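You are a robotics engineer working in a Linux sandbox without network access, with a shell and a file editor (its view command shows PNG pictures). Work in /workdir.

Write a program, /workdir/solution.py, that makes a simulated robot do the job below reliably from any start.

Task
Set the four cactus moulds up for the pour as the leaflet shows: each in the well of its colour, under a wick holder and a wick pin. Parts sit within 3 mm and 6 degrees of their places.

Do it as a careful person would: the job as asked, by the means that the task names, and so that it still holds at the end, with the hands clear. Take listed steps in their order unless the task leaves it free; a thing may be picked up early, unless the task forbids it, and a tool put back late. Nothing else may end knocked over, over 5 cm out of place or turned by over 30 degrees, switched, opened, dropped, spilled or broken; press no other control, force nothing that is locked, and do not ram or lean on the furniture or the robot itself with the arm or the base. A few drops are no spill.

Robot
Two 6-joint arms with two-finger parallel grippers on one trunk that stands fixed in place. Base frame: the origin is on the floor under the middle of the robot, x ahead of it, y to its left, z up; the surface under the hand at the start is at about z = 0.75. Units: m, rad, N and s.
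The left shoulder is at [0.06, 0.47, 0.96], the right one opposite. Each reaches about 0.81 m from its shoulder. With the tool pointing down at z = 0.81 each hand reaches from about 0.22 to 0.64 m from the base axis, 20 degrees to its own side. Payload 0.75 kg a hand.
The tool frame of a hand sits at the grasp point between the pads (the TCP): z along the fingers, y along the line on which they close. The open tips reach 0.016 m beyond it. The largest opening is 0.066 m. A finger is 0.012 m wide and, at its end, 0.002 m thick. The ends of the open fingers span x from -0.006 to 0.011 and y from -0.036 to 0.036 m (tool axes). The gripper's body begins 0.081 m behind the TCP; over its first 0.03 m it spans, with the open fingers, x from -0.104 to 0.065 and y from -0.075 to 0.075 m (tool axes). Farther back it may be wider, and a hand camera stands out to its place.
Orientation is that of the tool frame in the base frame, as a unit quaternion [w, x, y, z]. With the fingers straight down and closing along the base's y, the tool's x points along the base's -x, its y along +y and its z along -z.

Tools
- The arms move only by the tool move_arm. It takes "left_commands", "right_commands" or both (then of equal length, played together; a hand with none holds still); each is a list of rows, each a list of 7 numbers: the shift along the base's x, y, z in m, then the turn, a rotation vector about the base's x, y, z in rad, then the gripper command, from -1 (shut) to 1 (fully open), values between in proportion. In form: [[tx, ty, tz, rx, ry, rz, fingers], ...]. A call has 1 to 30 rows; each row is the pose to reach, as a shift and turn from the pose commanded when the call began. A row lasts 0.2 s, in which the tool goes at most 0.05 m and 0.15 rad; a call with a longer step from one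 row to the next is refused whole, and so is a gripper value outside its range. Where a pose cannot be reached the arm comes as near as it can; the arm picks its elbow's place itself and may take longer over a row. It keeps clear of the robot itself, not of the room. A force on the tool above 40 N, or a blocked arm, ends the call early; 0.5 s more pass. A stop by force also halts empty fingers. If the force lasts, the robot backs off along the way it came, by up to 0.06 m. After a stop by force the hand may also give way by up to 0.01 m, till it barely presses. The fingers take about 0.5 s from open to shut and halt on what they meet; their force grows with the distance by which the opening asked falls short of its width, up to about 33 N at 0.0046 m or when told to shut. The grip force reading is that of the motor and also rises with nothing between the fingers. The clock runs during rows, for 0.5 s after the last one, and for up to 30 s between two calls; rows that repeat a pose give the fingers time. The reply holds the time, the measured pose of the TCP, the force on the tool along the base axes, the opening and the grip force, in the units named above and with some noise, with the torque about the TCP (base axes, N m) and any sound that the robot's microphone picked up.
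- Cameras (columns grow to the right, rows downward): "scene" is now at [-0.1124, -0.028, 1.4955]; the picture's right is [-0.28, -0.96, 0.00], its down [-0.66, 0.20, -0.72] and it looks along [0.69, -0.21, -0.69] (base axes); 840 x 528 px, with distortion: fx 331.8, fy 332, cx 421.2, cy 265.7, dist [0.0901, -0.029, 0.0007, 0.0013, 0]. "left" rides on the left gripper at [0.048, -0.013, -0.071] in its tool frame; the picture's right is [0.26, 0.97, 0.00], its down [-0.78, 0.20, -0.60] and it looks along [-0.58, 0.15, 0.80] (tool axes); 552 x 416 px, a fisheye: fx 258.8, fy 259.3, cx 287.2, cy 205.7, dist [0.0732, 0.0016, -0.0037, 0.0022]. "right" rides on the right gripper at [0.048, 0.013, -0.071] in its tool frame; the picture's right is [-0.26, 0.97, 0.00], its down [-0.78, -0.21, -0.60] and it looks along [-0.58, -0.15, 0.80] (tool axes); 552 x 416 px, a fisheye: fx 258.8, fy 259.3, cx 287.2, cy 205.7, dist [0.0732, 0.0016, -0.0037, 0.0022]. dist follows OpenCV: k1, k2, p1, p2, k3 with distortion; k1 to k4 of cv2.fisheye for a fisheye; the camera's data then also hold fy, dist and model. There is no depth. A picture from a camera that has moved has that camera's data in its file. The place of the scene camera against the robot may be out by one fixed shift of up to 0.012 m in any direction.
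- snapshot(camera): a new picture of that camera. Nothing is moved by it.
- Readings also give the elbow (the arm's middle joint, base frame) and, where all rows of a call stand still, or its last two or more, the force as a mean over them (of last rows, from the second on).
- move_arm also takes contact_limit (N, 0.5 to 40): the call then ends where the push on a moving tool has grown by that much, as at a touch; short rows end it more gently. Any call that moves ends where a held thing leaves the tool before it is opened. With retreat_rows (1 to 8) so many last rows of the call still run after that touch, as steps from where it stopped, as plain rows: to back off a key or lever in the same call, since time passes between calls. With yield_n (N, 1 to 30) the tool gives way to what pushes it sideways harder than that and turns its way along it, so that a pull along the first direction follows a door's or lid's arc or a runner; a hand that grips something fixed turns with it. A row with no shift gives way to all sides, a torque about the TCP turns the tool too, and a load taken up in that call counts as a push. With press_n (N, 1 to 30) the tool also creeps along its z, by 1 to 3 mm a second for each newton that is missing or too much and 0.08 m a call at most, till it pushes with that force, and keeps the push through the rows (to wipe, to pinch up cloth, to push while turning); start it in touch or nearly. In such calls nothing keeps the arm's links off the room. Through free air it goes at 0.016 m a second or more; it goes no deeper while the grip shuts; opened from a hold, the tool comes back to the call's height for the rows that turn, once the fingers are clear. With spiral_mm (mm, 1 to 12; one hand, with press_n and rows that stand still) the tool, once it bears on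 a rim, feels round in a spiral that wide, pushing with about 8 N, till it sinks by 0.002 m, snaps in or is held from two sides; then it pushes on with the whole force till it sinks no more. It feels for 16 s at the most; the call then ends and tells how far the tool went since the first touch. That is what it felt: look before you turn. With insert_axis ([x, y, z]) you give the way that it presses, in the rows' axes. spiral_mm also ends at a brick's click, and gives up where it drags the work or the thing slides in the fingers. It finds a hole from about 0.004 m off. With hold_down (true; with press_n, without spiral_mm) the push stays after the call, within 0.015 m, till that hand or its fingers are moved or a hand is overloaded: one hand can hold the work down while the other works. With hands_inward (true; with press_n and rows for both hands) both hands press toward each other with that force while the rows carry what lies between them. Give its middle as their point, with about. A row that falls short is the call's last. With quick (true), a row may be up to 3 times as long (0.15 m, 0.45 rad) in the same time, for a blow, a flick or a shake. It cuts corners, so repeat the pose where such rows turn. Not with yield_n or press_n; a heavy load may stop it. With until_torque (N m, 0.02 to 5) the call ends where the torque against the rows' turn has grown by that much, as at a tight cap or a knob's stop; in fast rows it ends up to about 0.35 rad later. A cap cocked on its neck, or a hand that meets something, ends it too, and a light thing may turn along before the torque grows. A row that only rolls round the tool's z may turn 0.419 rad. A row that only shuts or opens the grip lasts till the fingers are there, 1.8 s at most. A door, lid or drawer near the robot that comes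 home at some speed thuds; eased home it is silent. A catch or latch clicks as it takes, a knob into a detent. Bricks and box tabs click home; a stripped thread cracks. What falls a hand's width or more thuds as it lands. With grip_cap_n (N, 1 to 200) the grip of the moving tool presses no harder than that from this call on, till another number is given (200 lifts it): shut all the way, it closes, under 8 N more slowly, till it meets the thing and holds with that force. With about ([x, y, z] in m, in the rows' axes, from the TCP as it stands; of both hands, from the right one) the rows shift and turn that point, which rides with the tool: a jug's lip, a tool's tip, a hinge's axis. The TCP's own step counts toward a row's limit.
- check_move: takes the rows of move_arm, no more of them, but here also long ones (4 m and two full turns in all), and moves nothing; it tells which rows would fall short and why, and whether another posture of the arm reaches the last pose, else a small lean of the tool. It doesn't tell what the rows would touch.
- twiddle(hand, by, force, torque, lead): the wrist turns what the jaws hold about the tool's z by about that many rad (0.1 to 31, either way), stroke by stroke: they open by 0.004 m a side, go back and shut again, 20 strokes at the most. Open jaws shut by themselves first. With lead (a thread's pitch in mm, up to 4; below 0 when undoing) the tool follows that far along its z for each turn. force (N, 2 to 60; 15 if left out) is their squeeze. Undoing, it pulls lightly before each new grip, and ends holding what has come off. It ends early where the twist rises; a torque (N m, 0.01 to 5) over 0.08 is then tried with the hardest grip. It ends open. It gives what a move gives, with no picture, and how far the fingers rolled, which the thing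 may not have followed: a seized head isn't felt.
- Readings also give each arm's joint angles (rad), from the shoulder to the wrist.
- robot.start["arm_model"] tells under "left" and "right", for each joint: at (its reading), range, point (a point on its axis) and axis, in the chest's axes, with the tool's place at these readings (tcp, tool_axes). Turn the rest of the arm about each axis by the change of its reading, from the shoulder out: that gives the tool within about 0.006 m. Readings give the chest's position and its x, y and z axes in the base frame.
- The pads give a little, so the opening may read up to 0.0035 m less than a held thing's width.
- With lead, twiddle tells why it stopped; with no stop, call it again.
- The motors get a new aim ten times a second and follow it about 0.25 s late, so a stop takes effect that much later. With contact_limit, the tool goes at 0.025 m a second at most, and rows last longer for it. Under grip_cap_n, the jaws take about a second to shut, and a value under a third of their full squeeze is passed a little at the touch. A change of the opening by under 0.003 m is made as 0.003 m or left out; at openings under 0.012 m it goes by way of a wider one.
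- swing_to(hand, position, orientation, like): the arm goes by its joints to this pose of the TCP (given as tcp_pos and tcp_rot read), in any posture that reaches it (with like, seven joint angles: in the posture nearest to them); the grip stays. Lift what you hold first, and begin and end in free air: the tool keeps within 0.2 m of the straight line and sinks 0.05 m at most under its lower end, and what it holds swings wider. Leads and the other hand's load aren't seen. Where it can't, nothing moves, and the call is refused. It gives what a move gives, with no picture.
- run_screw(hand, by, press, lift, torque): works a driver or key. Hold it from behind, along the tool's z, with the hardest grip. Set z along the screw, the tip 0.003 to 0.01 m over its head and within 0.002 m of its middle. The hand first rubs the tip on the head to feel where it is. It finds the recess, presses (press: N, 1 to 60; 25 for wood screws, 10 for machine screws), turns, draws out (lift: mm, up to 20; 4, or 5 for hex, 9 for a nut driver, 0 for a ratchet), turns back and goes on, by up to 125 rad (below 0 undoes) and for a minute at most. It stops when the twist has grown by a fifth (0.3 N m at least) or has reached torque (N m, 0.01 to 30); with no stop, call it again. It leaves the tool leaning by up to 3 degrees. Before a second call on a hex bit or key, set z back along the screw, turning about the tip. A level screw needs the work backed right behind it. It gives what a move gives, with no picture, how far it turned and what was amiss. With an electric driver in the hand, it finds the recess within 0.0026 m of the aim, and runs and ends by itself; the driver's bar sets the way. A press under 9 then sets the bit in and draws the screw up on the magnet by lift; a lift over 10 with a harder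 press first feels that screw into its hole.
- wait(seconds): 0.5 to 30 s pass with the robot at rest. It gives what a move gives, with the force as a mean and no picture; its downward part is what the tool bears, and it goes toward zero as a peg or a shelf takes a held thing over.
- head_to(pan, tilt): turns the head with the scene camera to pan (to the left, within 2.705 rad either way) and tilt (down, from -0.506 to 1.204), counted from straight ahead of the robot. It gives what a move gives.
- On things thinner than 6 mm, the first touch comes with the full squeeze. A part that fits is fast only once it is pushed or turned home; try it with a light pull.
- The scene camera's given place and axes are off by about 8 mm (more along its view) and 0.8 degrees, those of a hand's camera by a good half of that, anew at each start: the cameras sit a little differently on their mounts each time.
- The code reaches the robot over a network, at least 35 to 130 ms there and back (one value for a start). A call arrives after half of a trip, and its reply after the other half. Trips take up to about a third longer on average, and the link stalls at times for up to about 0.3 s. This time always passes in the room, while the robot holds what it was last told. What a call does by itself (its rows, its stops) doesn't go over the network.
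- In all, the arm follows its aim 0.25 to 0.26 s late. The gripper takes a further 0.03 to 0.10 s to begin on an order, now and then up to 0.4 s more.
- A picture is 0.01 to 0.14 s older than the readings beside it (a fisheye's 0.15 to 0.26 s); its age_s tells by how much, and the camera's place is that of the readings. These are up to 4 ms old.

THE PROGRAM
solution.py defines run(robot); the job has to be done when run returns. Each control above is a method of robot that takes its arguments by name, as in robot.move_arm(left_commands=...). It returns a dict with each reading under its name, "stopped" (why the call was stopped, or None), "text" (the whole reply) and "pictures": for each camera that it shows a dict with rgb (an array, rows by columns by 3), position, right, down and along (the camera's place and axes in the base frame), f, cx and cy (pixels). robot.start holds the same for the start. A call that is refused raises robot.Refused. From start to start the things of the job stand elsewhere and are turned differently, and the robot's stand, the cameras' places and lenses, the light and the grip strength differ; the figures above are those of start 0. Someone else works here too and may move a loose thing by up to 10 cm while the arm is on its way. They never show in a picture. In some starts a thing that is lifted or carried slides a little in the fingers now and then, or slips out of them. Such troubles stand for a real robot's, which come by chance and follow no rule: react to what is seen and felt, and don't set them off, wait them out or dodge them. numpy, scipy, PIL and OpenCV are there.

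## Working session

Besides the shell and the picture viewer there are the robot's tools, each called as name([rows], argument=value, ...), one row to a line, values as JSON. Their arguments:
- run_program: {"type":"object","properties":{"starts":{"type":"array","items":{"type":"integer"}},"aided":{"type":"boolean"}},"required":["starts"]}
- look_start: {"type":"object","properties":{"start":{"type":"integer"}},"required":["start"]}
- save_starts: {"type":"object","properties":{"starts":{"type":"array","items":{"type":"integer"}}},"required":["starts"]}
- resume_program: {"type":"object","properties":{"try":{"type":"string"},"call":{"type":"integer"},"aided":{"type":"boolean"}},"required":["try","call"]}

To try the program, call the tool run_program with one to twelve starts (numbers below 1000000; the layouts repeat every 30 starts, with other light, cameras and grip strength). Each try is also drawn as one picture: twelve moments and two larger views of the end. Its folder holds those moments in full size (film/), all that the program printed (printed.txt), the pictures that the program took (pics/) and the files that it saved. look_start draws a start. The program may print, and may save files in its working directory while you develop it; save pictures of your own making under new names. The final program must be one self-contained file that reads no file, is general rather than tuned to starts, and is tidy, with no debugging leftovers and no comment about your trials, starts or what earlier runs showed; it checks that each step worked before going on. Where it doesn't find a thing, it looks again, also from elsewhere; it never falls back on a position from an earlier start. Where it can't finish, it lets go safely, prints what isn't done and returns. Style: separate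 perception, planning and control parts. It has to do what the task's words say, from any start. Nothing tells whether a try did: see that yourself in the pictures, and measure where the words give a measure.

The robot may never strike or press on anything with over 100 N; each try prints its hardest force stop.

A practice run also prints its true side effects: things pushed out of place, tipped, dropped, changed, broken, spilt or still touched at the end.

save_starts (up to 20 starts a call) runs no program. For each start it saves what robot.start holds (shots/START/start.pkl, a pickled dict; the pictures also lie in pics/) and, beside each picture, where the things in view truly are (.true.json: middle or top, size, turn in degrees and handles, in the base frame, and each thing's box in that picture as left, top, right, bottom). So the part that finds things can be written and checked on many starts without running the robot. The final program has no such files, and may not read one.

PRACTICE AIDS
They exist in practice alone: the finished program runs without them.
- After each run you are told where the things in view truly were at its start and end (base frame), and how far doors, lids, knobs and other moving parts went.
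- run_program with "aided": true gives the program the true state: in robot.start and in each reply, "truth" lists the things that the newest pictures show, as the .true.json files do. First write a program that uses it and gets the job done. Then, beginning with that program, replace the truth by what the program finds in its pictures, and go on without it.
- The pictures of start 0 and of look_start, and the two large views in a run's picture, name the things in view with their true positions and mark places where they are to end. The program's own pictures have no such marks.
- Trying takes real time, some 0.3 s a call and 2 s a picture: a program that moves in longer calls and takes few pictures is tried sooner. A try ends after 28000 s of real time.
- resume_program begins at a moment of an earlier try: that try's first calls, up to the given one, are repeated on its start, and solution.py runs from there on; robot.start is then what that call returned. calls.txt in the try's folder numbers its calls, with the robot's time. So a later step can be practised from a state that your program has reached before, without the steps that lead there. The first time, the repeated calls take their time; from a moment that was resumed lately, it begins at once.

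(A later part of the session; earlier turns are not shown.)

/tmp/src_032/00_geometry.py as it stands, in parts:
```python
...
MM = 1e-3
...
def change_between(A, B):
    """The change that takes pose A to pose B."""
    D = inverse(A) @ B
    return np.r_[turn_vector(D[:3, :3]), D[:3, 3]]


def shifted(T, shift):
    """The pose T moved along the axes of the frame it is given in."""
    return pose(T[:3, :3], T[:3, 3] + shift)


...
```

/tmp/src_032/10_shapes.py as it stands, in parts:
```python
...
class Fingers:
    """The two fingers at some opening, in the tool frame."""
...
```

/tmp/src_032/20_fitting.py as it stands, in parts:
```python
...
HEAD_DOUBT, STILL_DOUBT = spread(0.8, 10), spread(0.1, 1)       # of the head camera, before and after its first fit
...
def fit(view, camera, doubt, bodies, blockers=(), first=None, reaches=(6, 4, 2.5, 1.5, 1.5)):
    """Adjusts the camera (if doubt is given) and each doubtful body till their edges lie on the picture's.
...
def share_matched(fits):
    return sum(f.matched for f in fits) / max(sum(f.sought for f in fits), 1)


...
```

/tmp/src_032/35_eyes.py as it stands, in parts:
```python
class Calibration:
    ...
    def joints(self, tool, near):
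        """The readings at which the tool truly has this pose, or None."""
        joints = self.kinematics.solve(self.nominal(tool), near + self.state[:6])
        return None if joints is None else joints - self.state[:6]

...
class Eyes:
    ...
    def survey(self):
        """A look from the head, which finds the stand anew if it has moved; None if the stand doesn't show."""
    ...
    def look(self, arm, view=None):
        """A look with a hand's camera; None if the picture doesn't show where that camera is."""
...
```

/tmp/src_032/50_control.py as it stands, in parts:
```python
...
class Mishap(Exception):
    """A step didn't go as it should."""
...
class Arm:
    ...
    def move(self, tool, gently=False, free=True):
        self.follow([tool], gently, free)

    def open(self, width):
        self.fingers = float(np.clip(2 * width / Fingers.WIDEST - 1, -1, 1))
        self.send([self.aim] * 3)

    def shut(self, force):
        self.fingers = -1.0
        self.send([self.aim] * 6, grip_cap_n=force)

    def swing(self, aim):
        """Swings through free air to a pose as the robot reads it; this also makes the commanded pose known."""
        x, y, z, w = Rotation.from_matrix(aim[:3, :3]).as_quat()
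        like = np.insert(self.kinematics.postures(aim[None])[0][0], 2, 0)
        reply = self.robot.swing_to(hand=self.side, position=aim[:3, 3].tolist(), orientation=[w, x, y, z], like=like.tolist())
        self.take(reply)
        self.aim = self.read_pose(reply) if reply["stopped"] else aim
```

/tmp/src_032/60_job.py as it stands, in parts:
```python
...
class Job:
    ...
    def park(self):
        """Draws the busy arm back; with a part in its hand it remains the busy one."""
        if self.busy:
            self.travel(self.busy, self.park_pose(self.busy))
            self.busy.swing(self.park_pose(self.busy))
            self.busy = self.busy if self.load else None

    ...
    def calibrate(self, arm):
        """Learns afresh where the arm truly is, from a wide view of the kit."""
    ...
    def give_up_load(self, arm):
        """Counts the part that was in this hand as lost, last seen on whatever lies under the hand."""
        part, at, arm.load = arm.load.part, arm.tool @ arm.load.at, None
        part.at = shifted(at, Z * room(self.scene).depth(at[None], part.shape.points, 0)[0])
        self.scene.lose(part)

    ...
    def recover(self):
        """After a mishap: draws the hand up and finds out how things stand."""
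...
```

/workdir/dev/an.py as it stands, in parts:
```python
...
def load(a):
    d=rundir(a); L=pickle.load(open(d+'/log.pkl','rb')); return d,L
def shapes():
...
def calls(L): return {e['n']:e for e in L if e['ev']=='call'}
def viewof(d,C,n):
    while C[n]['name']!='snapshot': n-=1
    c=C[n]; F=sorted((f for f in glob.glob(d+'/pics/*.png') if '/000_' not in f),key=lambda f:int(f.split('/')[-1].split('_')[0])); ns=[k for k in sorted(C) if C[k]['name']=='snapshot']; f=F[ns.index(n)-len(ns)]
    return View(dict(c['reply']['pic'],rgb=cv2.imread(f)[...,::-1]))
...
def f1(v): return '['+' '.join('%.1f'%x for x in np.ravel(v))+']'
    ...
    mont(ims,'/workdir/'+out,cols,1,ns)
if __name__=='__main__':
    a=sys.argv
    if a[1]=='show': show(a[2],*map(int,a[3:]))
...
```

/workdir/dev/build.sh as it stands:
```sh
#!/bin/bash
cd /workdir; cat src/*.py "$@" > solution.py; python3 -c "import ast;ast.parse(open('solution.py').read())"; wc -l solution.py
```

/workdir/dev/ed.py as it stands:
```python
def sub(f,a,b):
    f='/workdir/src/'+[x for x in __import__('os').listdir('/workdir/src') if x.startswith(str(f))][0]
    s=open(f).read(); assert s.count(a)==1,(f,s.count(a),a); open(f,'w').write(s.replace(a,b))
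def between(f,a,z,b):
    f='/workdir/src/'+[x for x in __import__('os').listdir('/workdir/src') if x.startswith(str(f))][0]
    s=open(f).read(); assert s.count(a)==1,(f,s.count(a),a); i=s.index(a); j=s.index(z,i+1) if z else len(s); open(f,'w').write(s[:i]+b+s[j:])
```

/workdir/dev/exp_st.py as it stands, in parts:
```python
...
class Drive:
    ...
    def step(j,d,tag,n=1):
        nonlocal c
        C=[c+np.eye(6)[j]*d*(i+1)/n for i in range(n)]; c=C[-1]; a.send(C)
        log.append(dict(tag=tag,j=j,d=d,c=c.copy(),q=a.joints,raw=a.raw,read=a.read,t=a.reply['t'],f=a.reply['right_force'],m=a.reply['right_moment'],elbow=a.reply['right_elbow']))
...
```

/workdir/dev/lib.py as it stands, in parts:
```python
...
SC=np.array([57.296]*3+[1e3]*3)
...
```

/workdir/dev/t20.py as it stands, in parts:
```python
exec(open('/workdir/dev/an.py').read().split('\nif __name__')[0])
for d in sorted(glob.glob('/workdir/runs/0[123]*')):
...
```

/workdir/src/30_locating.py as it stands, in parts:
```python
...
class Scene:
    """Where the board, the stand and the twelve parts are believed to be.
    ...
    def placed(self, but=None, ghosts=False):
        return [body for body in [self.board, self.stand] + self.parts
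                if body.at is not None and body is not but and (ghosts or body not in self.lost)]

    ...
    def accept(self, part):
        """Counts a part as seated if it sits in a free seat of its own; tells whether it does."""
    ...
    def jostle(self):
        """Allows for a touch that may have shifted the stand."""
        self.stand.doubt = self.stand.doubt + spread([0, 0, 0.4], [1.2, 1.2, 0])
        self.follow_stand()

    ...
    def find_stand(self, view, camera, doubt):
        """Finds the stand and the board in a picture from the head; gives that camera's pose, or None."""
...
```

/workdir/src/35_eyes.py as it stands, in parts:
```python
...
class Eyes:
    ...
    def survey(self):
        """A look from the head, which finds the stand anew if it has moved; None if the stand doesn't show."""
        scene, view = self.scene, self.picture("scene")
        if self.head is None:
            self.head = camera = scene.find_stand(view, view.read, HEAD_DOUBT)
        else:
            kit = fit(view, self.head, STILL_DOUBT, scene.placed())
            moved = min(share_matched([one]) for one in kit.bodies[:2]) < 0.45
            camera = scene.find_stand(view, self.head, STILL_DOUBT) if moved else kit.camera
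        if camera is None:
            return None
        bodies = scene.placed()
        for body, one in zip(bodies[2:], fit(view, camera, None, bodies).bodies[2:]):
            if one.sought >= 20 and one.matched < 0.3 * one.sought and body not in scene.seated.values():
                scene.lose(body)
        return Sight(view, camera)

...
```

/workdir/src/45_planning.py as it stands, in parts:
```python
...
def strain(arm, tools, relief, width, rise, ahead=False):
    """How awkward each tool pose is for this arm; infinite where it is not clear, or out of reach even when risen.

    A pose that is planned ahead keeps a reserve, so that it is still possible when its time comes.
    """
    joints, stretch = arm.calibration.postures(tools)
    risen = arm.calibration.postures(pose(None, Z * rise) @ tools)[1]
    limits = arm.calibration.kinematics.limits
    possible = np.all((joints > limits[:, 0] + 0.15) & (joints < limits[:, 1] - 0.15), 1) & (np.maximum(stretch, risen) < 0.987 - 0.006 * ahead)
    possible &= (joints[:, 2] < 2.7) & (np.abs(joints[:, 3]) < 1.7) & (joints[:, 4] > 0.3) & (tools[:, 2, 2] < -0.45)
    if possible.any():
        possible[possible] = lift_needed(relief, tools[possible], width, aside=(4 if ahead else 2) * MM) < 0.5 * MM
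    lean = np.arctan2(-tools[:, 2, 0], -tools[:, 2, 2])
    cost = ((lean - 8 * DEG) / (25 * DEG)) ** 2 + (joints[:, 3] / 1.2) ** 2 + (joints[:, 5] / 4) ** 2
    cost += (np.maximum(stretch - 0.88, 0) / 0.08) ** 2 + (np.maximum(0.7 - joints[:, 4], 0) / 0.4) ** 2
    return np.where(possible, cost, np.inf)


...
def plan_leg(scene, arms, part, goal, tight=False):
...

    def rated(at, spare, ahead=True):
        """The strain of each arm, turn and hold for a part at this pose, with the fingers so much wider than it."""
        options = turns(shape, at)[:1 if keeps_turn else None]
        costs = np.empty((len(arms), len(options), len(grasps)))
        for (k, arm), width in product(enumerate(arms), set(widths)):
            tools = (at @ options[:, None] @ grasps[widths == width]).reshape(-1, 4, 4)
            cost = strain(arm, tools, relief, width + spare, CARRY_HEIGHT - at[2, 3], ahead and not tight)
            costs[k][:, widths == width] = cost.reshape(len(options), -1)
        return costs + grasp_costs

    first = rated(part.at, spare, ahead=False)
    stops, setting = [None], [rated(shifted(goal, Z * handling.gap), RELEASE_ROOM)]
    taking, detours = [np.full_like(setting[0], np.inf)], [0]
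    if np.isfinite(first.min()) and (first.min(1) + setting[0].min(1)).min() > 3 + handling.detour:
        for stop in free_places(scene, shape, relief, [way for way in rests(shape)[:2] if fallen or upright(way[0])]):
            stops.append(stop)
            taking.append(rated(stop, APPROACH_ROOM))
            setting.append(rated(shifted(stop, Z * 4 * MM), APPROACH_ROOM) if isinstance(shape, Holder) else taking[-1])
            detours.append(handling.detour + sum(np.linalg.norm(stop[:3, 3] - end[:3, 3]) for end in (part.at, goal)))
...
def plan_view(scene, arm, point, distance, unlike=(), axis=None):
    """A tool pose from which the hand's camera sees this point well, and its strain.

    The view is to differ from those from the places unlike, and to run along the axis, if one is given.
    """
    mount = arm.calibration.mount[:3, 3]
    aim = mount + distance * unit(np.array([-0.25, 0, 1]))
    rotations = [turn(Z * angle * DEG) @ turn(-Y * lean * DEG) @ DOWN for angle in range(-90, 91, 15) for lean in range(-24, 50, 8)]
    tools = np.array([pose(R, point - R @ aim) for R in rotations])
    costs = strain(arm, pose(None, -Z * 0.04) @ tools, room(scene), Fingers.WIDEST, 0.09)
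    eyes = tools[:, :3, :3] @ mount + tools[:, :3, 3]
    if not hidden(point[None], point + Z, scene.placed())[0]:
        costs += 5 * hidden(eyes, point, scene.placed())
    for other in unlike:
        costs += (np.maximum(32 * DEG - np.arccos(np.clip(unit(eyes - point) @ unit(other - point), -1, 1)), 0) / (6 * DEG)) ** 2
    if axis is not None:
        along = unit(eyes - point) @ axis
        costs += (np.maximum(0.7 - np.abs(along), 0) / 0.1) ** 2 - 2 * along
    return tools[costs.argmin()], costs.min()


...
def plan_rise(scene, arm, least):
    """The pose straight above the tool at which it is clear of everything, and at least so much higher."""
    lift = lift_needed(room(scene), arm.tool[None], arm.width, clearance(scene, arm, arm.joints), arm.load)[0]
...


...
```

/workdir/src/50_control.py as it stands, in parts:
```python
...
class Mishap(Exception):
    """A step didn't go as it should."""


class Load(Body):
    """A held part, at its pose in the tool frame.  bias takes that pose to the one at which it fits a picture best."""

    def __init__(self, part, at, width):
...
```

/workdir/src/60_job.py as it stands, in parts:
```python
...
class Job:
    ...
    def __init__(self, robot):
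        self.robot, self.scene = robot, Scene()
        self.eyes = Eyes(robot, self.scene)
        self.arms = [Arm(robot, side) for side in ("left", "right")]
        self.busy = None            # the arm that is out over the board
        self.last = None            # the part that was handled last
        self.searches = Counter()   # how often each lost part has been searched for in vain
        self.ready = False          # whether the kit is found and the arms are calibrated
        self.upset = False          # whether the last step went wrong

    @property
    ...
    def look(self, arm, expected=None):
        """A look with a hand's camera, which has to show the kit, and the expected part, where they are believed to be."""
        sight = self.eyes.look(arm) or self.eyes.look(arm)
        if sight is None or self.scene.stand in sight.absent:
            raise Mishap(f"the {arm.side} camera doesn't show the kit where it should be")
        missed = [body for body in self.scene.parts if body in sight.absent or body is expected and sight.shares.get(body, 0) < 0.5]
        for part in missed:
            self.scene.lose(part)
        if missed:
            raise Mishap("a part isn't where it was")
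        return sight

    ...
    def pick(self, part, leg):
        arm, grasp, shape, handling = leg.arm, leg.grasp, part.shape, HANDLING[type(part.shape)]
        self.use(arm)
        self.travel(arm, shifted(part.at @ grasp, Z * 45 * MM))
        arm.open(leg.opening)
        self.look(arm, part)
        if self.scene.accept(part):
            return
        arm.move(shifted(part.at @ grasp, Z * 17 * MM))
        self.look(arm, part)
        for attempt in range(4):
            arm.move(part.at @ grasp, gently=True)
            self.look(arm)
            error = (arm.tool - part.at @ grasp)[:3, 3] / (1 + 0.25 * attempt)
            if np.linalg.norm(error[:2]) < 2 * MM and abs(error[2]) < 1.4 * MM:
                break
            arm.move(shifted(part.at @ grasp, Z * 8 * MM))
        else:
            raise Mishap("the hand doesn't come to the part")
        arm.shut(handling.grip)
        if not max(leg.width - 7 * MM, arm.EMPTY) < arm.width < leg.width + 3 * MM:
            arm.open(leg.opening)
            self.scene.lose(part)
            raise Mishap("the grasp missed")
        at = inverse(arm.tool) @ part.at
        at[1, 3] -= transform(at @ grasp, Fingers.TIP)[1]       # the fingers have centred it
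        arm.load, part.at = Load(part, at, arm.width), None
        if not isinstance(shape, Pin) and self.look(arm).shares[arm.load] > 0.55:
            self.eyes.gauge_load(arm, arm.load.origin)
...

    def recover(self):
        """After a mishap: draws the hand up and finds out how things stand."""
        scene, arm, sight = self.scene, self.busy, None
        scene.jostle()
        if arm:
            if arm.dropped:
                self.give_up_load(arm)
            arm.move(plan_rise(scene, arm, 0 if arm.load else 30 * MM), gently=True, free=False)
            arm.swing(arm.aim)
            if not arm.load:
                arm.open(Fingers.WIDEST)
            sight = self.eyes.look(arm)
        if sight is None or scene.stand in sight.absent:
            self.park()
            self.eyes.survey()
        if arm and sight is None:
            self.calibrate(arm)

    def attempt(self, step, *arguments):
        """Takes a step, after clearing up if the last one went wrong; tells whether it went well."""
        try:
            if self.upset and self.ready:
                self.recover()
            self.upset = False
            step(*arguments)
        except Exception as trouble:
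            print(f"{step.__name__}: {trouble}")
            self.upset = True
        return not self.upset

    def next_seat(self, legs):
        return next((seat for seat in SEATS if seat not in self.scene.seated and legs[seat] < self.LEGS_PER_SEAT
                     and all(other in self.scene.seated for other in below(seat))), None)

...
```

```bash
cd /workdir; export OMP_NUM_THREADS=1; python3 dev/an.py show 033_start550 364 452 | grep -v " mv " | cut -c1-190; python3 dev/an.py pics 033_start550 2 1.2 372 385 390 393 424 427
```

```text
365 look [0.2 -0.1 -0.3] 0.0° board:100 
366 shut w 13.5 f 19.8
367 look [-0.2 0.0 0.1] 0.0° board:100 load:83 dload [-0.1 0.0 -0.1 0.2 0.0 -0.2] togoal [0.4 -290.1 -37.7] tilt 0.1 E[0.4 0.8 -0.2] t0
369 look [0.1 -0.0 0.1] 0.0° board:94 load:81 dload [-0.2 0.0 0.0 -0.0 -0.0 -0.0] togoal [-0.0 -290.2 -14.1] tilt 0.2 E[-0.0 0.8 -0.6] t0
--- place [0.0 -120.1 49.0]
369 MISHAP SHIFT -6 11
371 look [-4.2 11.4 0.4] 1.0° board:36 stand:85 load:73 dload [-0.0 -0.1 -0.0 0.0 -0.0 0.0] togoal [-5.8 11.6 34.3] tilt 0.3 E[0.2 0.5 0.8] t0
373 look [-0.2 0.8 -0.1] 0.1° board:48 stand:92 load:78 dload [0.0 -0.1 -0.0 0.0 0.0 0.0] togoal [-0.7 0.0 19.3] tilt 0.3 E[-0.6 -0.0 0.8] t0
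375 look [0.1 0.3 -0.1] 0.0° board:40 stand:94 load:80 dload [0.1 -0.0 -0.0 0.0 0.0 0.0] togoal [-0.2 0.4 13.9] tilt 0.1 E[-0.2 0.3 0.4] t0
377 look [0.1 0.2 0.1] 0.1° board:48 stand:90 load:86 dload [0.1 0.2 0.0 -0.0 0.0 0.1] togoal [-0.1 -0.2 5.1] tilt 0.0 E[-0.1 0.7 0.6] t0
379 look [0.1 0.1 -0.1] 0.0° board:45 stand:89 load:86 dload [0.1 -0.0 -0.0 -0.0 0.0 0.0] togoal [-0.4 -0.5 1.8] tilt 0.1 E[-0.4 0.5 0.3] t0
382 look [-0.4 1.4 0.3] 0.2° board:62 stand:90 
382 accept H1 True [-0.1 -120.5 48.7] tilt 0.7
===== ('Pin', 'pink')
--- pick P0 right [330.6 -285.2 762.0] lean 15
386 look [0.7 -0.9 1.4] 0.2° board:94 stand:12 Mpu:17 Mye:18 H1:26 H3:12 
386 MISHAP the right camera doesn't show the kit where it should be
386 # recover 
388 swing_to None
390 look [-0.3 8.7 -3.6] 1.0° board:68 stand:84 P0:0 P2:0 
===== ('Pin', 'pink')
--- pick P0 right [331.0 -285.2 762.0] lean 16
393 look [0.0 1.7 0.2] 0.2° board:71 stand:90 Mbl:50 P0:0 P2:0 
393 MISHAP a part isn't where it was
393 # recover 
395 swing_to None
397 look [0.0 1.1 -0.3] 0.2° board:67 stand:85 P2:7 
===== ('Pin', 'pink')
397 # search 
401 look [-0.0 3.6 0.1] 0.3° board:59 stand:80 P1:57 P2:3 
401 # examine 
404 look [-2.7 5.8 -0.9] 0.9° board:88 stand:80 
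409 look [-0.4 7.7 -0.4] 0.6° board:81 stand:83 
409 find P0 False False
409 # examine 
414 look [-2.9 7.9 0.0] 0.6° board:12 stand:78 
418 look [-2.1 7.3 0.3] 0.5° board:68 stand:76 
418 find P0 False False
418 # examine 
422 look [0.6 7.2 0.0] 0.4° board:72 stand:87 P2:0 
427 look [0.6 6.0 -0.5] 0.4° board:93 stand:90 P2:7 
427 find P0 False False
430 swing_to None
430 # survey True
431 # examine 
435 look [0.7 5.7 -0.6] 0.3° board:73 stand:89 
441 look [0.7 3.4 0.3] 0.4° board:77 
441 find P0 False False
441 # examine 
445 look [-1.3 5.1 -0.7] 0.4° board:87 stand:87 
450 look [-0.2 4.4 -0.2] 0.3° board:86 stand:85 
450 find P0 False False
```

View /workdir/v/a.png

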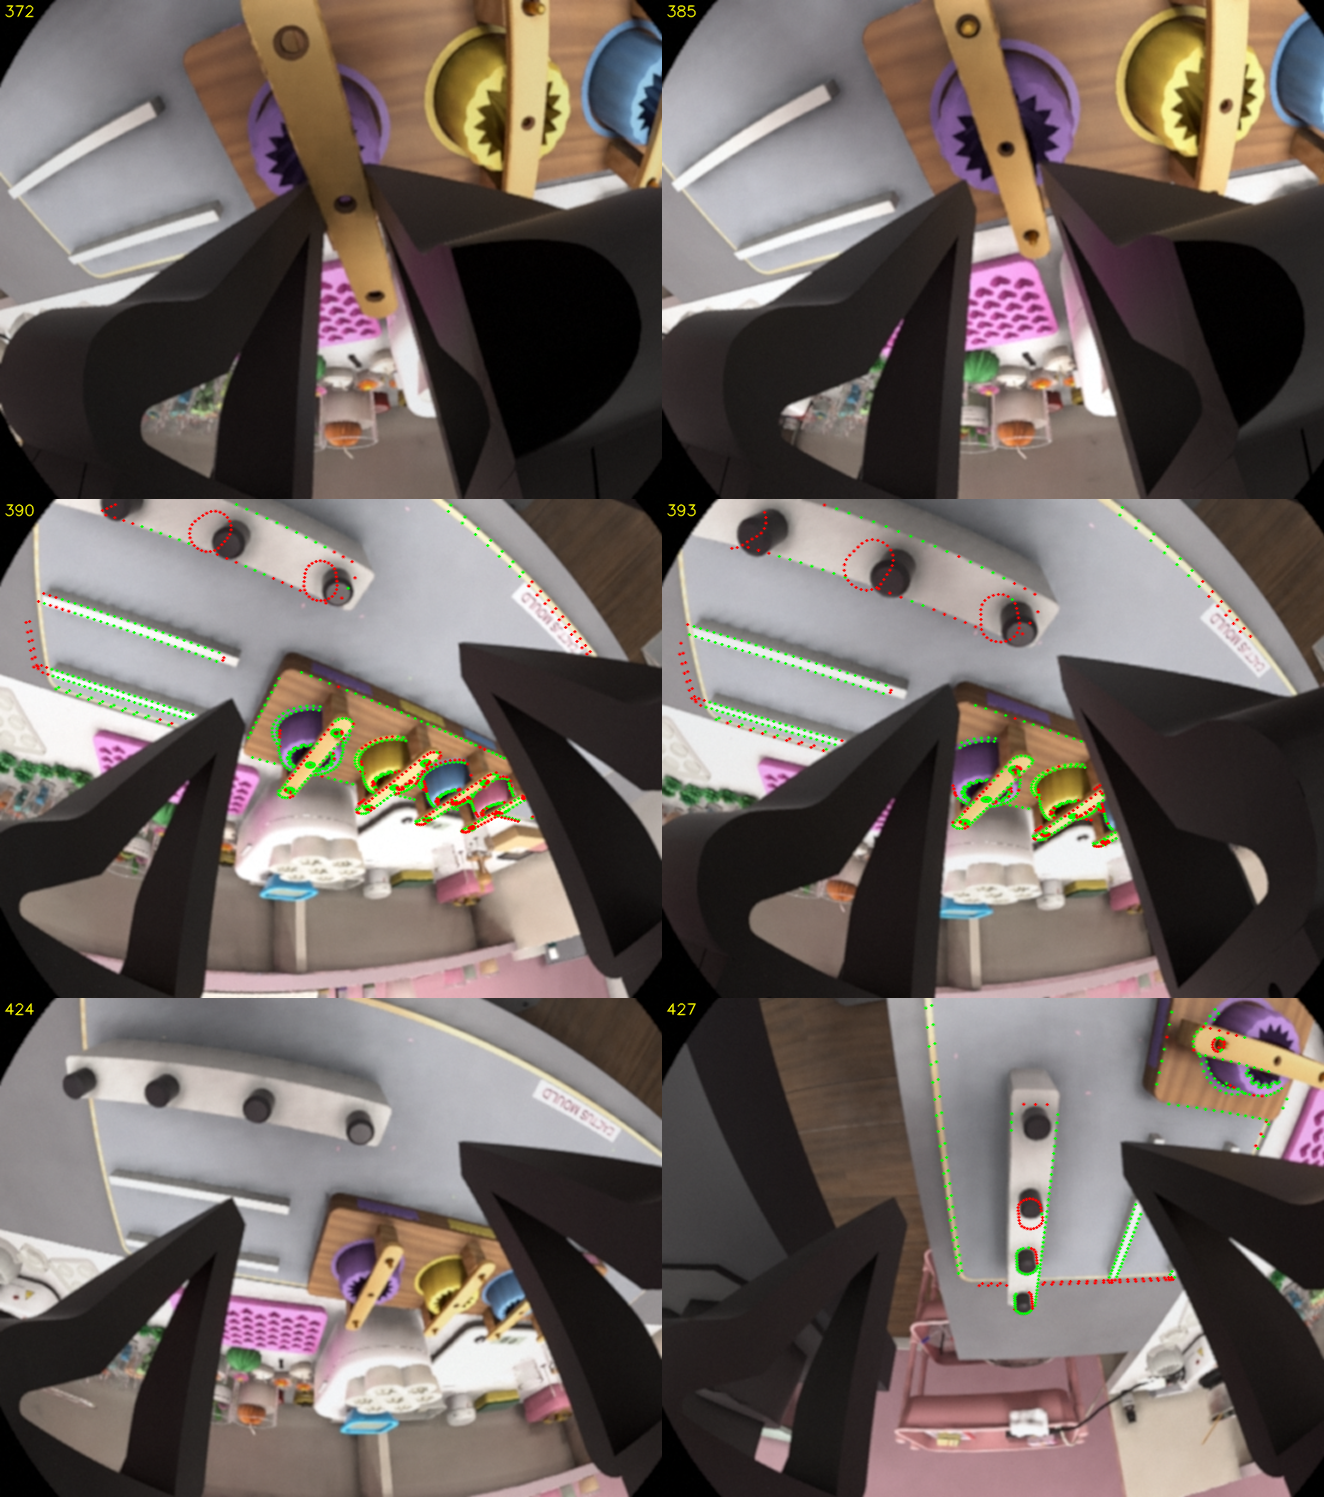

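```bash
cd /workdir; export OMP_NUM_THREADS=1; cat > dev/t22.py <<'E'
# shares of the kit in later surveys, and how a fresh find differs from the belief
exec(open('/workdir/dev/an.py').read().split('\nif __name__')[0])
for d in sorted(glob.glob('/workdir/runs/03[023]*')):
    L=pickle.load(open(d+'/log.pkl','rb')); C=calls(L); prev=None; k=0
    for e in L:
        if e['ev']=='look' and e.get('bodies'): prev=e
        if e['ev']=='find': st=e['state']
        if e['ev']=='survey' and e['n']>6 and prev and k<3:
            k+=1
            v=viewof(d,C,e['n']); sc=Scene(); B=[sc.board,sc.stand]+sc.parts
            for b,s in zip(B,prev['bodies']): b.at,b.doubt=s
            sc.lost=[B[i] for i in prev['lost']]
            for p in sc.parts:
                if p.at is not None and p not in sc.lost: sc.accept(p)
            kit=fit(v,e['head'],STILL_DOUBT,sc.placed()); s0=sc.stand.at.copy(); t=time.time()
            cam=sc.find_stand(v,e['head'],STILL_DOUBT)
            print(d[-12:],e['n'],[int(100*share_matched([o])) for o in kit.bodies[:2]],cam is not None,f1(change_between(s0,sc.stand.at)[2:5]*SC[2:5]),'%.1fs'%(time.time()-t))
E
python3 dev/t22.py
```

```text
030_start330 207 [83, 87] True [0.0 -0.6 0.8] 1.0s
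030_start331 35 [72, 78] True [-0.1 -2.2 -1.3] 1.0s
030_start334 277 [88, 84] True [0.2 -0.6 -0.6] 0.9s
030_start337 185 [86, 91] True [-0.0 -0.7 -0.9] 0.9s
030_start337 315 [86, 89] True [0.1 -0.4 -0.1] 1.0s
033_start544 310 [66, 11] True [-5.7 27.1 -21.6] 1.1s
033_start544 451 [68, 10] True [-4.8 77.4 -4.4] 1.3s
033_start550 182 [71, 10] True [-6.3 36.5 26.7] 1.0s
033_start550 431 [58, 61] True [-0.4 3.4 -8.6] 1.2s
033_start550 725 [68, 11] True [3.7 21.9 27.7] 1.3s
033_start565 208 [82, 10] True [-2.0 76.3 -32.9] 1.0s
033_start565 365 [80, 12] True [-5.0 42.0 0.7] 1.2s
033_start565 424 [82, 13] True [4.0 33.7 -27.9] 1.2s
033_start567 144 [79, 9] True [5.3 70.1 -16.1] 0.9s
033_start567 366 [76, 17] True [0.2 44.4 26.4] 1.1s
033_start567 554 [79, 12] True [-6.1 27.3 -25.8] 1.2s
```

```bash
cd /workdir; export OMP_NUM_THREADS=1; cat > /tmp/e1.py <<'E'
exec(open('/workdir/dev/ed.py').read())
sub('35','''for one in kit.bodies[:2]) < 0.45
''','''for one in kit.bodies[:2]) < 0.7
''')
sub('50','''    """A step didn't go as it should."""
''','''    """A step didn't go as it should."""


class Astray(Mishap):
    """The kit doesn't show where it should: it has moved, or an arm is not where it is believed to be."""
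''')
sub('60','''            raise Mishap(f"the {arm.side} camera doesn't show the kit where it should be")''','''            raise Astray(f"the {arm.side} camera doesn't show the kit where it should be")''')
sub('60','''        self.upset = False          # whether the last step went wrong
''','''        self.trouble = None         # what went wrong in the last step
''')
between('60','    def recover(self):','    def next_seat','''    def recover(self):
        """After a mishap: draws the hand up and finds out how things stand."""
        scene, arm, sight = self.scene, self.busy, None
        scene.jostle()
        if arm:
            if arm.dropped:
                self.give_up_load(arm)
            arm.move(plan_rise(scene, arm, 0 if arm.load else 30 * MM), gently=True, free=False)
            arm.swing(arm.aim)
            if not arm.load:
                arm.open(Fingers.WIDEST)
            sight = None if isinstance(self.trouble, Astray) else self.eyes.look(arm)
        if sight is None or scene.stand in sight.absent:
            self.park()
            self.eyes.survey()
            if arm:
                self.calibrate(arm)

    def attempt(self, step, *arguments):
        """Takes a step, after clearing up if the last one went wrong; tells whether it went well."""
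        try:
            if self.trouble and self.ready:
                self.recover()
            self.trouble = None
            step(*arguments)
        except Exception as trouble:
            print(f"{step.__name__}: {trouble}")
            self.trouble = trouble
        return self.trouble is None

''')
between('60','''        arm.move(shifted(part.at @ grasp, Z * 17 * MM))''','''        arm.shut(handling.grip)''','''        for attempt in range(4):
            arm.move(shifted(part.at @ grasp, Z * 17 * MM))
            self.look(arm, part)
            arm.move(part.at @ grasp, gently=True)
            self.look(arm)
            error = (arm.tool - part.at @ grasp)[:3, 3] / (1 + 0.25 * attempt)
            if np.linalg.norm(error[:2]) < 2 * MM and abs(error[2]) < 1.4 * MM:
                break
        else:
            raise Mishap("the hand doesn't come to the part")
''')
between('45','''    limits = arm.calibration.kinematics.limits
''','''    if possible.any():''','''    limits, reserve = arm.calibration.kinematics.limits, 0.1 * ahead
    beyond = [*(limits[:, 0] + 0.15 - joints).T, *(joints - limits[:, 1] + 0.15).T,
              joints[:, 2] - 2.7, np.abs(joints[:, 3]) - 1.7, 0.26 - joints[:, 4]]
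    possible = (np.max(beyond, 0) < -reserve) & (np.maximum(stretch, risen) < 0.987 - 0.006 * ahead) & (tools[:, 2, 2] < -0.45)
''')
E
python3 /tmp/e1.py; python3 dev/t3.py; grep -n upset src/* dev/x*.py dev/hook.py
```

```text
0 [0.415, -0.07] MpuL8/-67>-67~82@-107,73 MpuR8/45>45~84 MyeL8/-45>-45~83@-107,73 MyeR8/45>45~84 MblL16/-45>-45~92 MpiL8/-45>-45~86 HpiR8/0>80~79@-107,41 HpiL0/-100>180~92 HblR8/0>0~91 HyeR0/0>0~84 HpuR0/0>0~75 PpiR16/59>59~95 PblR8/59>59~89 PyeR0/45>45~84 PpuR0/29>29~75 t 1.4
1 [0.465, -0.07] MpuL8/-45>-45~87@-107,73 MpuR8/45>45~88 MyeL8/-45>-45~87@-107,73 MyeR8/45>45~88 MblL8/-67>-67~82@-107,105 MblR16/45>45~89 MpiL8/-45>-45~92 HpiR8/0>100~84@-107,41 HpiL16/-80>0~90T HblR16/0>0~93 HyeR8/0>0~86 HpuR8/0>0~78 PpiR27/59>59~93 PblR16/59>59~90 PyeR8/45>45~85 PpuR8/45>45~77 t 1.4
2 [0.415, -0.02] MpuL8/-67>-67~80@-107,41 MpuR8/45>45~86 MyeL22/-45>-45~93 MblL8/-45>-45~90 MpiL8/-45>-45~80 HpiR8/0>80~82@-107,9 HpiL8/-100>180~88 HblR16/0>0~95 HyeR8/0>0~87 HpuR8/0>0~77 PpiL35/-75>-75~95 PblR16/75>75~91 PyeR8/59>59~85 PpuR0/29>29~81 t 1.1
3 [0.415, -0.12] MpuR16/45>45~94 MyeL8/-45>-45~85@-107,105 MyeR8/45>45~81 MblL8/-67>-67~80@-107,137 MblR8/45>45~86 MpiL8/-45>-45~93 HpiR8/0>0~95 HblR0/0>0~87 HyeR0/0>0~78 HpuR0/0>0~70 PpiR8/59>59~93 PblR8/75>75~83 PyeR0/29>29~79 PpuR0/14>14~71 t 0.5
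4 [0.515, -0.22] MpuR16/45>45~88 MyeR22/45>45~95@-107,201 MyeR8/45>45~89 MblL8/-45>-45~87@-140,233 MblR8/45>45~91 MpiL16/-45>-45~89@-107,233 MpiR16/45>45~89 HpiR8/0>0~93 HblR8/0>0~85 HyeR8/0>0~79 HpuR8/0>0~74 PpiR8/45>45~93 PblR8/29>29~85 PyeR8/14>14~79 PpuR8/14>14~74 t 0.6
6 [0.515, -0.12] MpuL8/-45>-45~91@-140,105 MpuR8/45>45~87 MyeL16/-45>-45~88@-140,105 MyeR8/45>45~87 MblL8/-45>-45~86@-140,137 MblR16/45>45~90 MpiL31/-22>-22~92 HpiR27/0>0~96o HblR16/0>0~92 HyeR8/0>0~87 HpuR8/0>0~80 PpiR27/75>75~95 PblR16/59>59~90 PyeR8/29>29~87 PpuR8/29>29~80 t 1.3
10 [0.465, -0.12] MpuL8/-45>-45~82@-140,137 MpuR8/45>45~87 MyeL8/-45>-45~89@-107,105 MyeR8/45>45~85 MblL8/-45>-45~82@-140,137 MblR8/45>45~88 MpiL16/-45>-45~93 HpiR22/0>0~94 HblR8/0>0~90 HyeR8/0>0~81 HpuR8/0>0~73 PpiR16/59>59~93 PblR8/45>45~89 PyeR8/45>45~80 PpuR8/45>45~73 t 0.6
17 [0.465, -0.22] MpuR8/45>45~88 MyeR16/45>45~93 MblR16/45>45~96 MpiL8/-45>-45~88@-107,233 MpiR8/45>45~89 HpiR8/0>0~87 HblR8/0>0~79 HyeR8/0>0~72 HpuR8/0>0~66 PpiR8/45>45~86 PblR8/45>45~78 PyeR8/29>29~71 PpuR8/29>29~66 t 0.4
22 [0.465, -0.02] MpuL8/-45>-45~89@-107,9 MpuR8/45>45~86 MyeL8/-45>-45~89@-107,9 MyeR8/45>45~91 MblL16/-45>-45~91 MpiL8/-22>-22~86 HpiR8/0>100~87@-107,9 HpiL8/-80>180~94 HblR35/0>0~93 HyeR8/0>0~92 HpuR8/0>0~83 PpiL40/-75>-75~96 PblR22/75>75~94 PyeR8/45>45~91 PpuR8/45>45~82 t 1.2
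27 [0.465, -0.17] MpuR16/45>45~90 MyeL16/-45>-45~87@-107,137 MyeR8/45>45~83 MblL8/-45>-45~87@-107,169 MblR8/45>45~87 MpiL8/-45>-45~83@-107,201 MpiR16/45>45~87 HpiR8/0>0~93 HblR8/0>0~84 HyeR8/0>0~76 HpuR8/0>0~69 PpiR8/45>45~92 PblR8/45>45~83 PyeR8/45>45~76 PpuR8/29>29~69 t 0.6
28 [0.415, -0.17] MpuR8/45>45~91 MyeR16/45>45~94 MblL8/-67>-67~78@-107,201 MblR8/45>45~88 MpiL22/-45>-45~91 HpiR8/0>0~88 HblR0/0>0~82 HyeR0/0>0~73 HpuR0/0>0~66 PpiR8/75>75~87 PblR0/29>29~82 PyeR0/14>14~74 PpuR0/14>14~67 t 0.4
```

```bash
cd /workdir; export OMP_NUM_THREADS=1; cat > /tmp/e1.py <<'E'
exec(open('/workdir/dev/ed.py').read())
between('45','''    limits, reserve = ''','''    if possible.any():''','''    limits = arm.calibration.kinematics.limits
    spare = [*(joints - limits[:, 0] - 0.1).T, *(limits[:, 1] - 0.1 - joints).T, 2.75 - joints[:, 2], 1.75 - np.abs(joints[:, 3]), joints[:, 4] - 0.3]
    possible = (np.min(spare, 0) > 0.05 * ahead) & (np.maximum(stretch, risen) < 0.987 - 0.005 * ahead) & (tools[:, 2, 2] < -0.45)
''')
sub('45','''Fingers.WIDEST, 0.09)''','''Fingers.WIDEST, 0.09, ahead=True)''')
sub('45','''    def rated(at, spare, ahead=True):''','''    def rated(at, spare):''')
sub('45','''CARRY_HEIGHT - at[2, 3], ahead and not tight)''','''CARRY_HEIGHT - at[2, 3], ahead=not tight)''')
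sub('45','''    first = rated(part.at, spare, ahead=False)''','''    first = rated(part.at, spare)''')
E
python3 /tmp/e1.py; python3 dev/t3.py
```

```text
0 [0.415, -0.07] MpuL8/-67>-67~82@-107,73 MpuR8/45>45~84 MyeL8/-45>-45~83@-107,73 MyeR8/45>45~84 MblL16/-22>-22~93 MpiL8/-45>-45~86 HpiR22/0>0~96o HblR8/0>0~91 HyeR0/0>0~84 HpuR0/0>0~75 PpiR16/59>59~95 PblR8/59>59~89 PyeR0/45>45~84 PpuR0/29>29~75 t 0.5
1 [0.465, -0.07] MpuL8/-45>-45~87@-107,73 MpuR8/45>45~88 MyeL8/-45>-45~87@-107,73 MyeR8/45>45~88 MblL8/-67>-67~82@-107,105 MblR16/45>45~89 MpiL8/-45>-45~92 HpiR8/0>100~84@-107,41 HpiL16/-80>0~90T HblR16/0>0~93 HyeR8/0>0~86 HpuR8/0>0~78 PpiR27/75>75~95 PblR16/59>59~90 PyeR8/45>45~85 PpuR8/45>45~77 t 1.4
2 [0.415, -0.02] MpuL8/-67>-67~80@-107,41 MpuR8/45>45~86 MyeL22/-22>-22~95 MblL8/-45>-45~90 MpiL8/-45>-45~80 HpiR8/0>80~82@-107,9 HpiL8/-100>180~88 HblR16/0>0~95 HyeR8/0>0~87 HpuR8/0>0~77 PpiR27/-75>59~95T PblR16/75>75~91 PyeR8/59>59~85 PpuR0/29>29~81 t 1.1
3 [0.415, -0.12] MpuR16/45>45~94 MyeL8/-45>-45~85@-107,105 MyeR8/45>45~81 MblL8/-67>-67~80@-107,137 MblR8/45>45~86 MpiL8/-45>-45~93 HpiR8/0>0~95 HblR0/0>0~87 HyeR0/0>0~78 HpuR0/0>0~70 PpiR8/59>59~93 PblR8/75>75~83 PyeR0/29>29~79 PpuR0/14>14~71 t 0.5
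4 [0.515, -0.22] MpuR16/45>45~88 MyeR22/45>45~95@-107,201 MyeR8/45>45~89 MblL8/-45>-45~87@-140,233 MblR8/45>45~91 MpiL16/-45>-45~89@-107,233 MpiR16/45>45~89 HpiR8/0>0~93 HblR8/0>0~85 HyeR8/0>0~79 HpuR8/0>0~74 PpiR8/45>45~93 PblR8/29>29~85 PyeR8/14>14~79 PpuR8/14>14~74 t 0.6
6 [0.515, -0.12] MpuL8/-45>-45~91@-140,105 MpuR8/45>45~87 MyeL16/-45>-45~88@-140,105 MyeR8/45>45~87 MblL8/-45>-45~86@-140,137 MblR16/45>45~90 MpiL22/-45>-45~95 HpiR8/0>119~85@-107,41 HpiL31/-60>0~96T HblR16/0>0~92 HyeR8/0>0~87 HpuR8/0>0~80 PpiR27/75>75~95 PblR16/59>59~90 PyeR8/29>29~87 PpuR8/29>29~80 t 1.3
10 [0.465, -0.12] MpuL8/-45>-45~82@-140,137 MpuR8/45>45~87 MyeL8/-45>-45~89@-107,105 MyeR8/45>45~85 MblL8/-45>-45~82@-140,137 MblR8/45>45~88 MpiL16/-45>-45~93 HpiR16/0>0~97 HblR8/0>0~90 HyeR8/0>0~81 HpuR8/0>0~73 PpiR16/59>59~93 PblR8/45>45~89 PyeR8/45>45~80 PpuR8/45>45~73 t 0.6
17 [0.465, -0.22] MpuR8/45>45~88 MyeR16/45>45~93 MblR16/45>45~96 MpiL8/-45>-45~88@-107,233 MpiR8/45>45~89 HpiR8/0>0~87 HblR8/0>0~79 HyeR8/0>0~72 HpuR8/0>0~66 PpiR8/45>45~86 PblR8/45>45~78 PyeR8/29>29~71 PpuR8/29>29~66 t 0.4
22 [0.465, -0.02] MpuL8/-45>-45~89@-107,9 MpuR8/45>45~86 MyeL8/-45>-45~89@-107,9 MyeR8/45>45~91 MblL8/-45>-45~95 MpiL8/-22>-22~86 HpiR8/0>100~87@-107,9 HpiL8/-80>180~94 HblR27/0>0~96 HyeR8/0>0~92 HpuR8/0>0~83 PpiL40/-75>-75~96 PblR22/75>75~94 PyeR8/45>45~91 PpuR8/45>45~82 t 1.2
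27 [0.465, -0.17] MpuR16/45>45~90 MyeL16/-45>-45~87@-107,137 MyeR8/45>45~83 MblL8/-45>-45~87@-107,169 MblR8/45>45~87 MpiL27/-22>-22~95 HpiR8/0>0~93 HblR8/0>0~84 HyeR8/0>0~76 HpuR8/0>0~69 PpiR8/45>45~92 PblR8/45>45~83 PyeR8/45>45~76 PpuR8/29>29~69 t 0.4
28 [0.415, -0.17] MpuR8/45>45~91 MyeR16/45>45~94 MblL8/-67>-67~78@-107,201 MblR8/45>45~88 MpiL16/-45>-45~95 HpiR8/0>0~88 HblR0/0>0~82 HyeR0/0>0~73 HpuR0/0>0~66 PpiR8/75>75~87 PblR0/29>29~82 PyeR0/14>14~74 PpuR0/14>14~67 t 0.4
```

```bash
cd /workdir; export OMP_NUM_THREADS=1; cat > /tmp/e1.py <<'E'
exec(open('/workdir/dev/ed.py').read())
sub('45','''    def rated(at, spare):''','''    def rated(at, spare, ahead=not tight):''')
sub('45','''CARRY_HEIGHT - at[2, 3], ahead=not tight)''','''CARRY_HEIGHT - at[2, 3], ahead)''')
sub('45','''    first = rated(part.at, spare)''','''    first = rated(part.at, spare, ahead=False)''')
E
python3 /tmp/e1.py; python3 dev/t3.py; dev/build.sh dev/hook.py
```

```text
0 [0.415, -0.07] MpuL8/-67>-67~82@-107,73 MpuR8/45>45~84 MyeL8/-45>-45~83@-107,73 MyeR8/45>45~84 MblL16/-45>-45~92 MpiL8/-45>-45~86 HpiR27/0>0~96 HblR8/0>0~91 HyeR0/0>0~84 HpuR0/0>0~75 PpiR16/59>59~95 PblR8/59>59~89 PyeR0/45>45~84 PpuR0/29>29~75 t 0.5
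1 [0.465, -0.07] MpuL8/-45>-45~87@-107,73 MpuR8/45>45~88 MyeL8/-45>-45~87@-107,73 MyeR8/45>45~88 MblL8/-67>-67~82@-107,105 MblR16/45>45~89 MpiL8/-45>-45~92 HpiR8/0>100~84@-107,41 HpiL16/-80>0~90T HblR16/0>0~93 HyeR8/0>0~86 HpuR8/0>0~78 PpiR27/75>75~95 PblR16/59>59~90 PyeR8/45>45~85 PpuR8/45>45~77 t 1.5
2 [0.415, -0.02] MpuL8/-67>-67~80@-107,41 MpuR8/45>45~86 MyeL22/-45>-45~93 MblL8/-45>-45~90 MpiL8/-45>-45~80 HpiR8/0>80~82@-107,9 HpiL8/-100>180~88 HblR16/0>0~95 HyeR8/0>0~87 HpuR8/0>0~77 PpiR27/-75>59~95T PblR16/75>75~91 PyeR8/59>59~85 PpuR0/29>29~81 t 1.2
3 [0.415, -0.12] MpuR16/45>45~94 MyeL8/-45>-45~85@-107,105 MyeR8/45>45~81 MblL8/-67>-67~80@-107,137 MblR8/45>45~86 MpiL8/-45>-45~93 HpiR8/0>0~95 HblR0/0>0~87 HyeR0/0>0~78 HpuR0/0>0~70 PpiR8/59>59~93 PblR8/75>75~83 PyeR0/29>29~79 PpuR0/14>14~71 t 0.5
4 [0.515, -0.22] MpuR16/45>45~88 MyeR22/22>22~96 MblR27/22>22~96 MpiL16/-45>-45~89@-107,233 MpiR16/45>45~89 HpiR8/0>0~93 HblR8/0>0~85 HyeR8/0>0~79 HpuR8/0>0~74 PpiR8/45>45~93 PblR8/29>29~85 PyeR8/14>14~79 PpuR8/14>14~74 t 0.4
6 [0.515, -0.12] MpuL8/-45>-45~91@-140,105 MpuR8/45>45~87 MyeL16/-45>-45~88@-140,105 MyeR8/45>45~87 MblL8/-45>-45~86@-140,137 MblR16/45>45~90 MpiL22/-45>-45~95 HpiR8/0>119~85@-107,41 HpiL31/-60>0~96T HblR16/0>0~92 HyeR8/0>0~87 HpuR8/0>0~80 PpiR22/45>45~95 PblR16/59>59~90 PyeR8/29>29~87 PpuR8/29>29~80 t 1.4
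10 [0.465, -0.12] MpuL8/-45>-45~82@-140,137 MpuR8/45>45~87 MyeL8/-45>-45~89@-107,105 MyeR8/45>45~85 MblL8/-45>-45~82@-140,137 MblR8/45>45~88 MpiL16/-45>-45~93 HpiR16/0>0~97 HblR8/0>0~90 HyeR8/0>0~81 HpuR8/0>0~73 PpiR16/59>59~93 PblR8/45>45~89 PyeR8/45>45~80 PpuR8/45>45~73 t 0.6
17 [0.465, -0.22] MpuR8/45>45~88 MyeR16/45>45~93 MblR16/45>45~96 MpiL8/-45>-45~88@-107,233 MpiR8/45>45~89 HpiR8/0>0~87 HblR8/0>0~79 HyeR8/0>0~72 HpuR8/0>0~66 PpiR8/45>45~86 PblR8/45>45~78 PyeR8/29>29~71 PpuR8/29>29~66 t 0.4
22 [0.465, -0.02] MpuL8/-45>-45~89@-107,9 MpuR8/45>45~86 MyeL8/-45>-45~89@-107,9 MyeR8/45>45~91 MblL8/-45>-45~95 MpiL8/-22>-22~86 HpiR8/0>100~87@-107,9 HpiL8/-80>180~94 HblR27/0>0~96 HyeR8/0>0~92 HpuR8/0>0~83 PpiL40/-75>-75~96 PblR22/75>75~94 PyeR8/45>45~91 PpuR8/45>45~82 t 1.3
27 [0.465, -0.17] MpuR16/45>45~90 MyeL16/-45>-45~87@-107,137 MyeR8/45>45~83 MblL8/-45>-45~87@-107,169 MblR8/45>45~87 MpiL27/-22>-22~95 HpiR8/0>0~93 HblR8/0>0~84 HyeR8/0>0~76 HpuR8/0>0~69 PpiR8/45>45~92 PblR8/45>45~83 PyeR8/45>45~76 PpuR8/29>29~69 t 0.5
28 [0.415, -0.17] MpuR8/45>45~91 MyeR16/45>45~94 MblL8/-67>-67~78@-107,201 MblR8/45>45~88 MpiL16/-45>-45~95 HpiR8/0>0~88 HblR0/0>0~82 HyeR0/0>0~73 HpuR0/0>0~66 PpiR8/75>75~87 PblR0/29>29~82 PyeR0/14>14~74 PpuR0/14>14~67 t 0.4
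2337 solution.py
```

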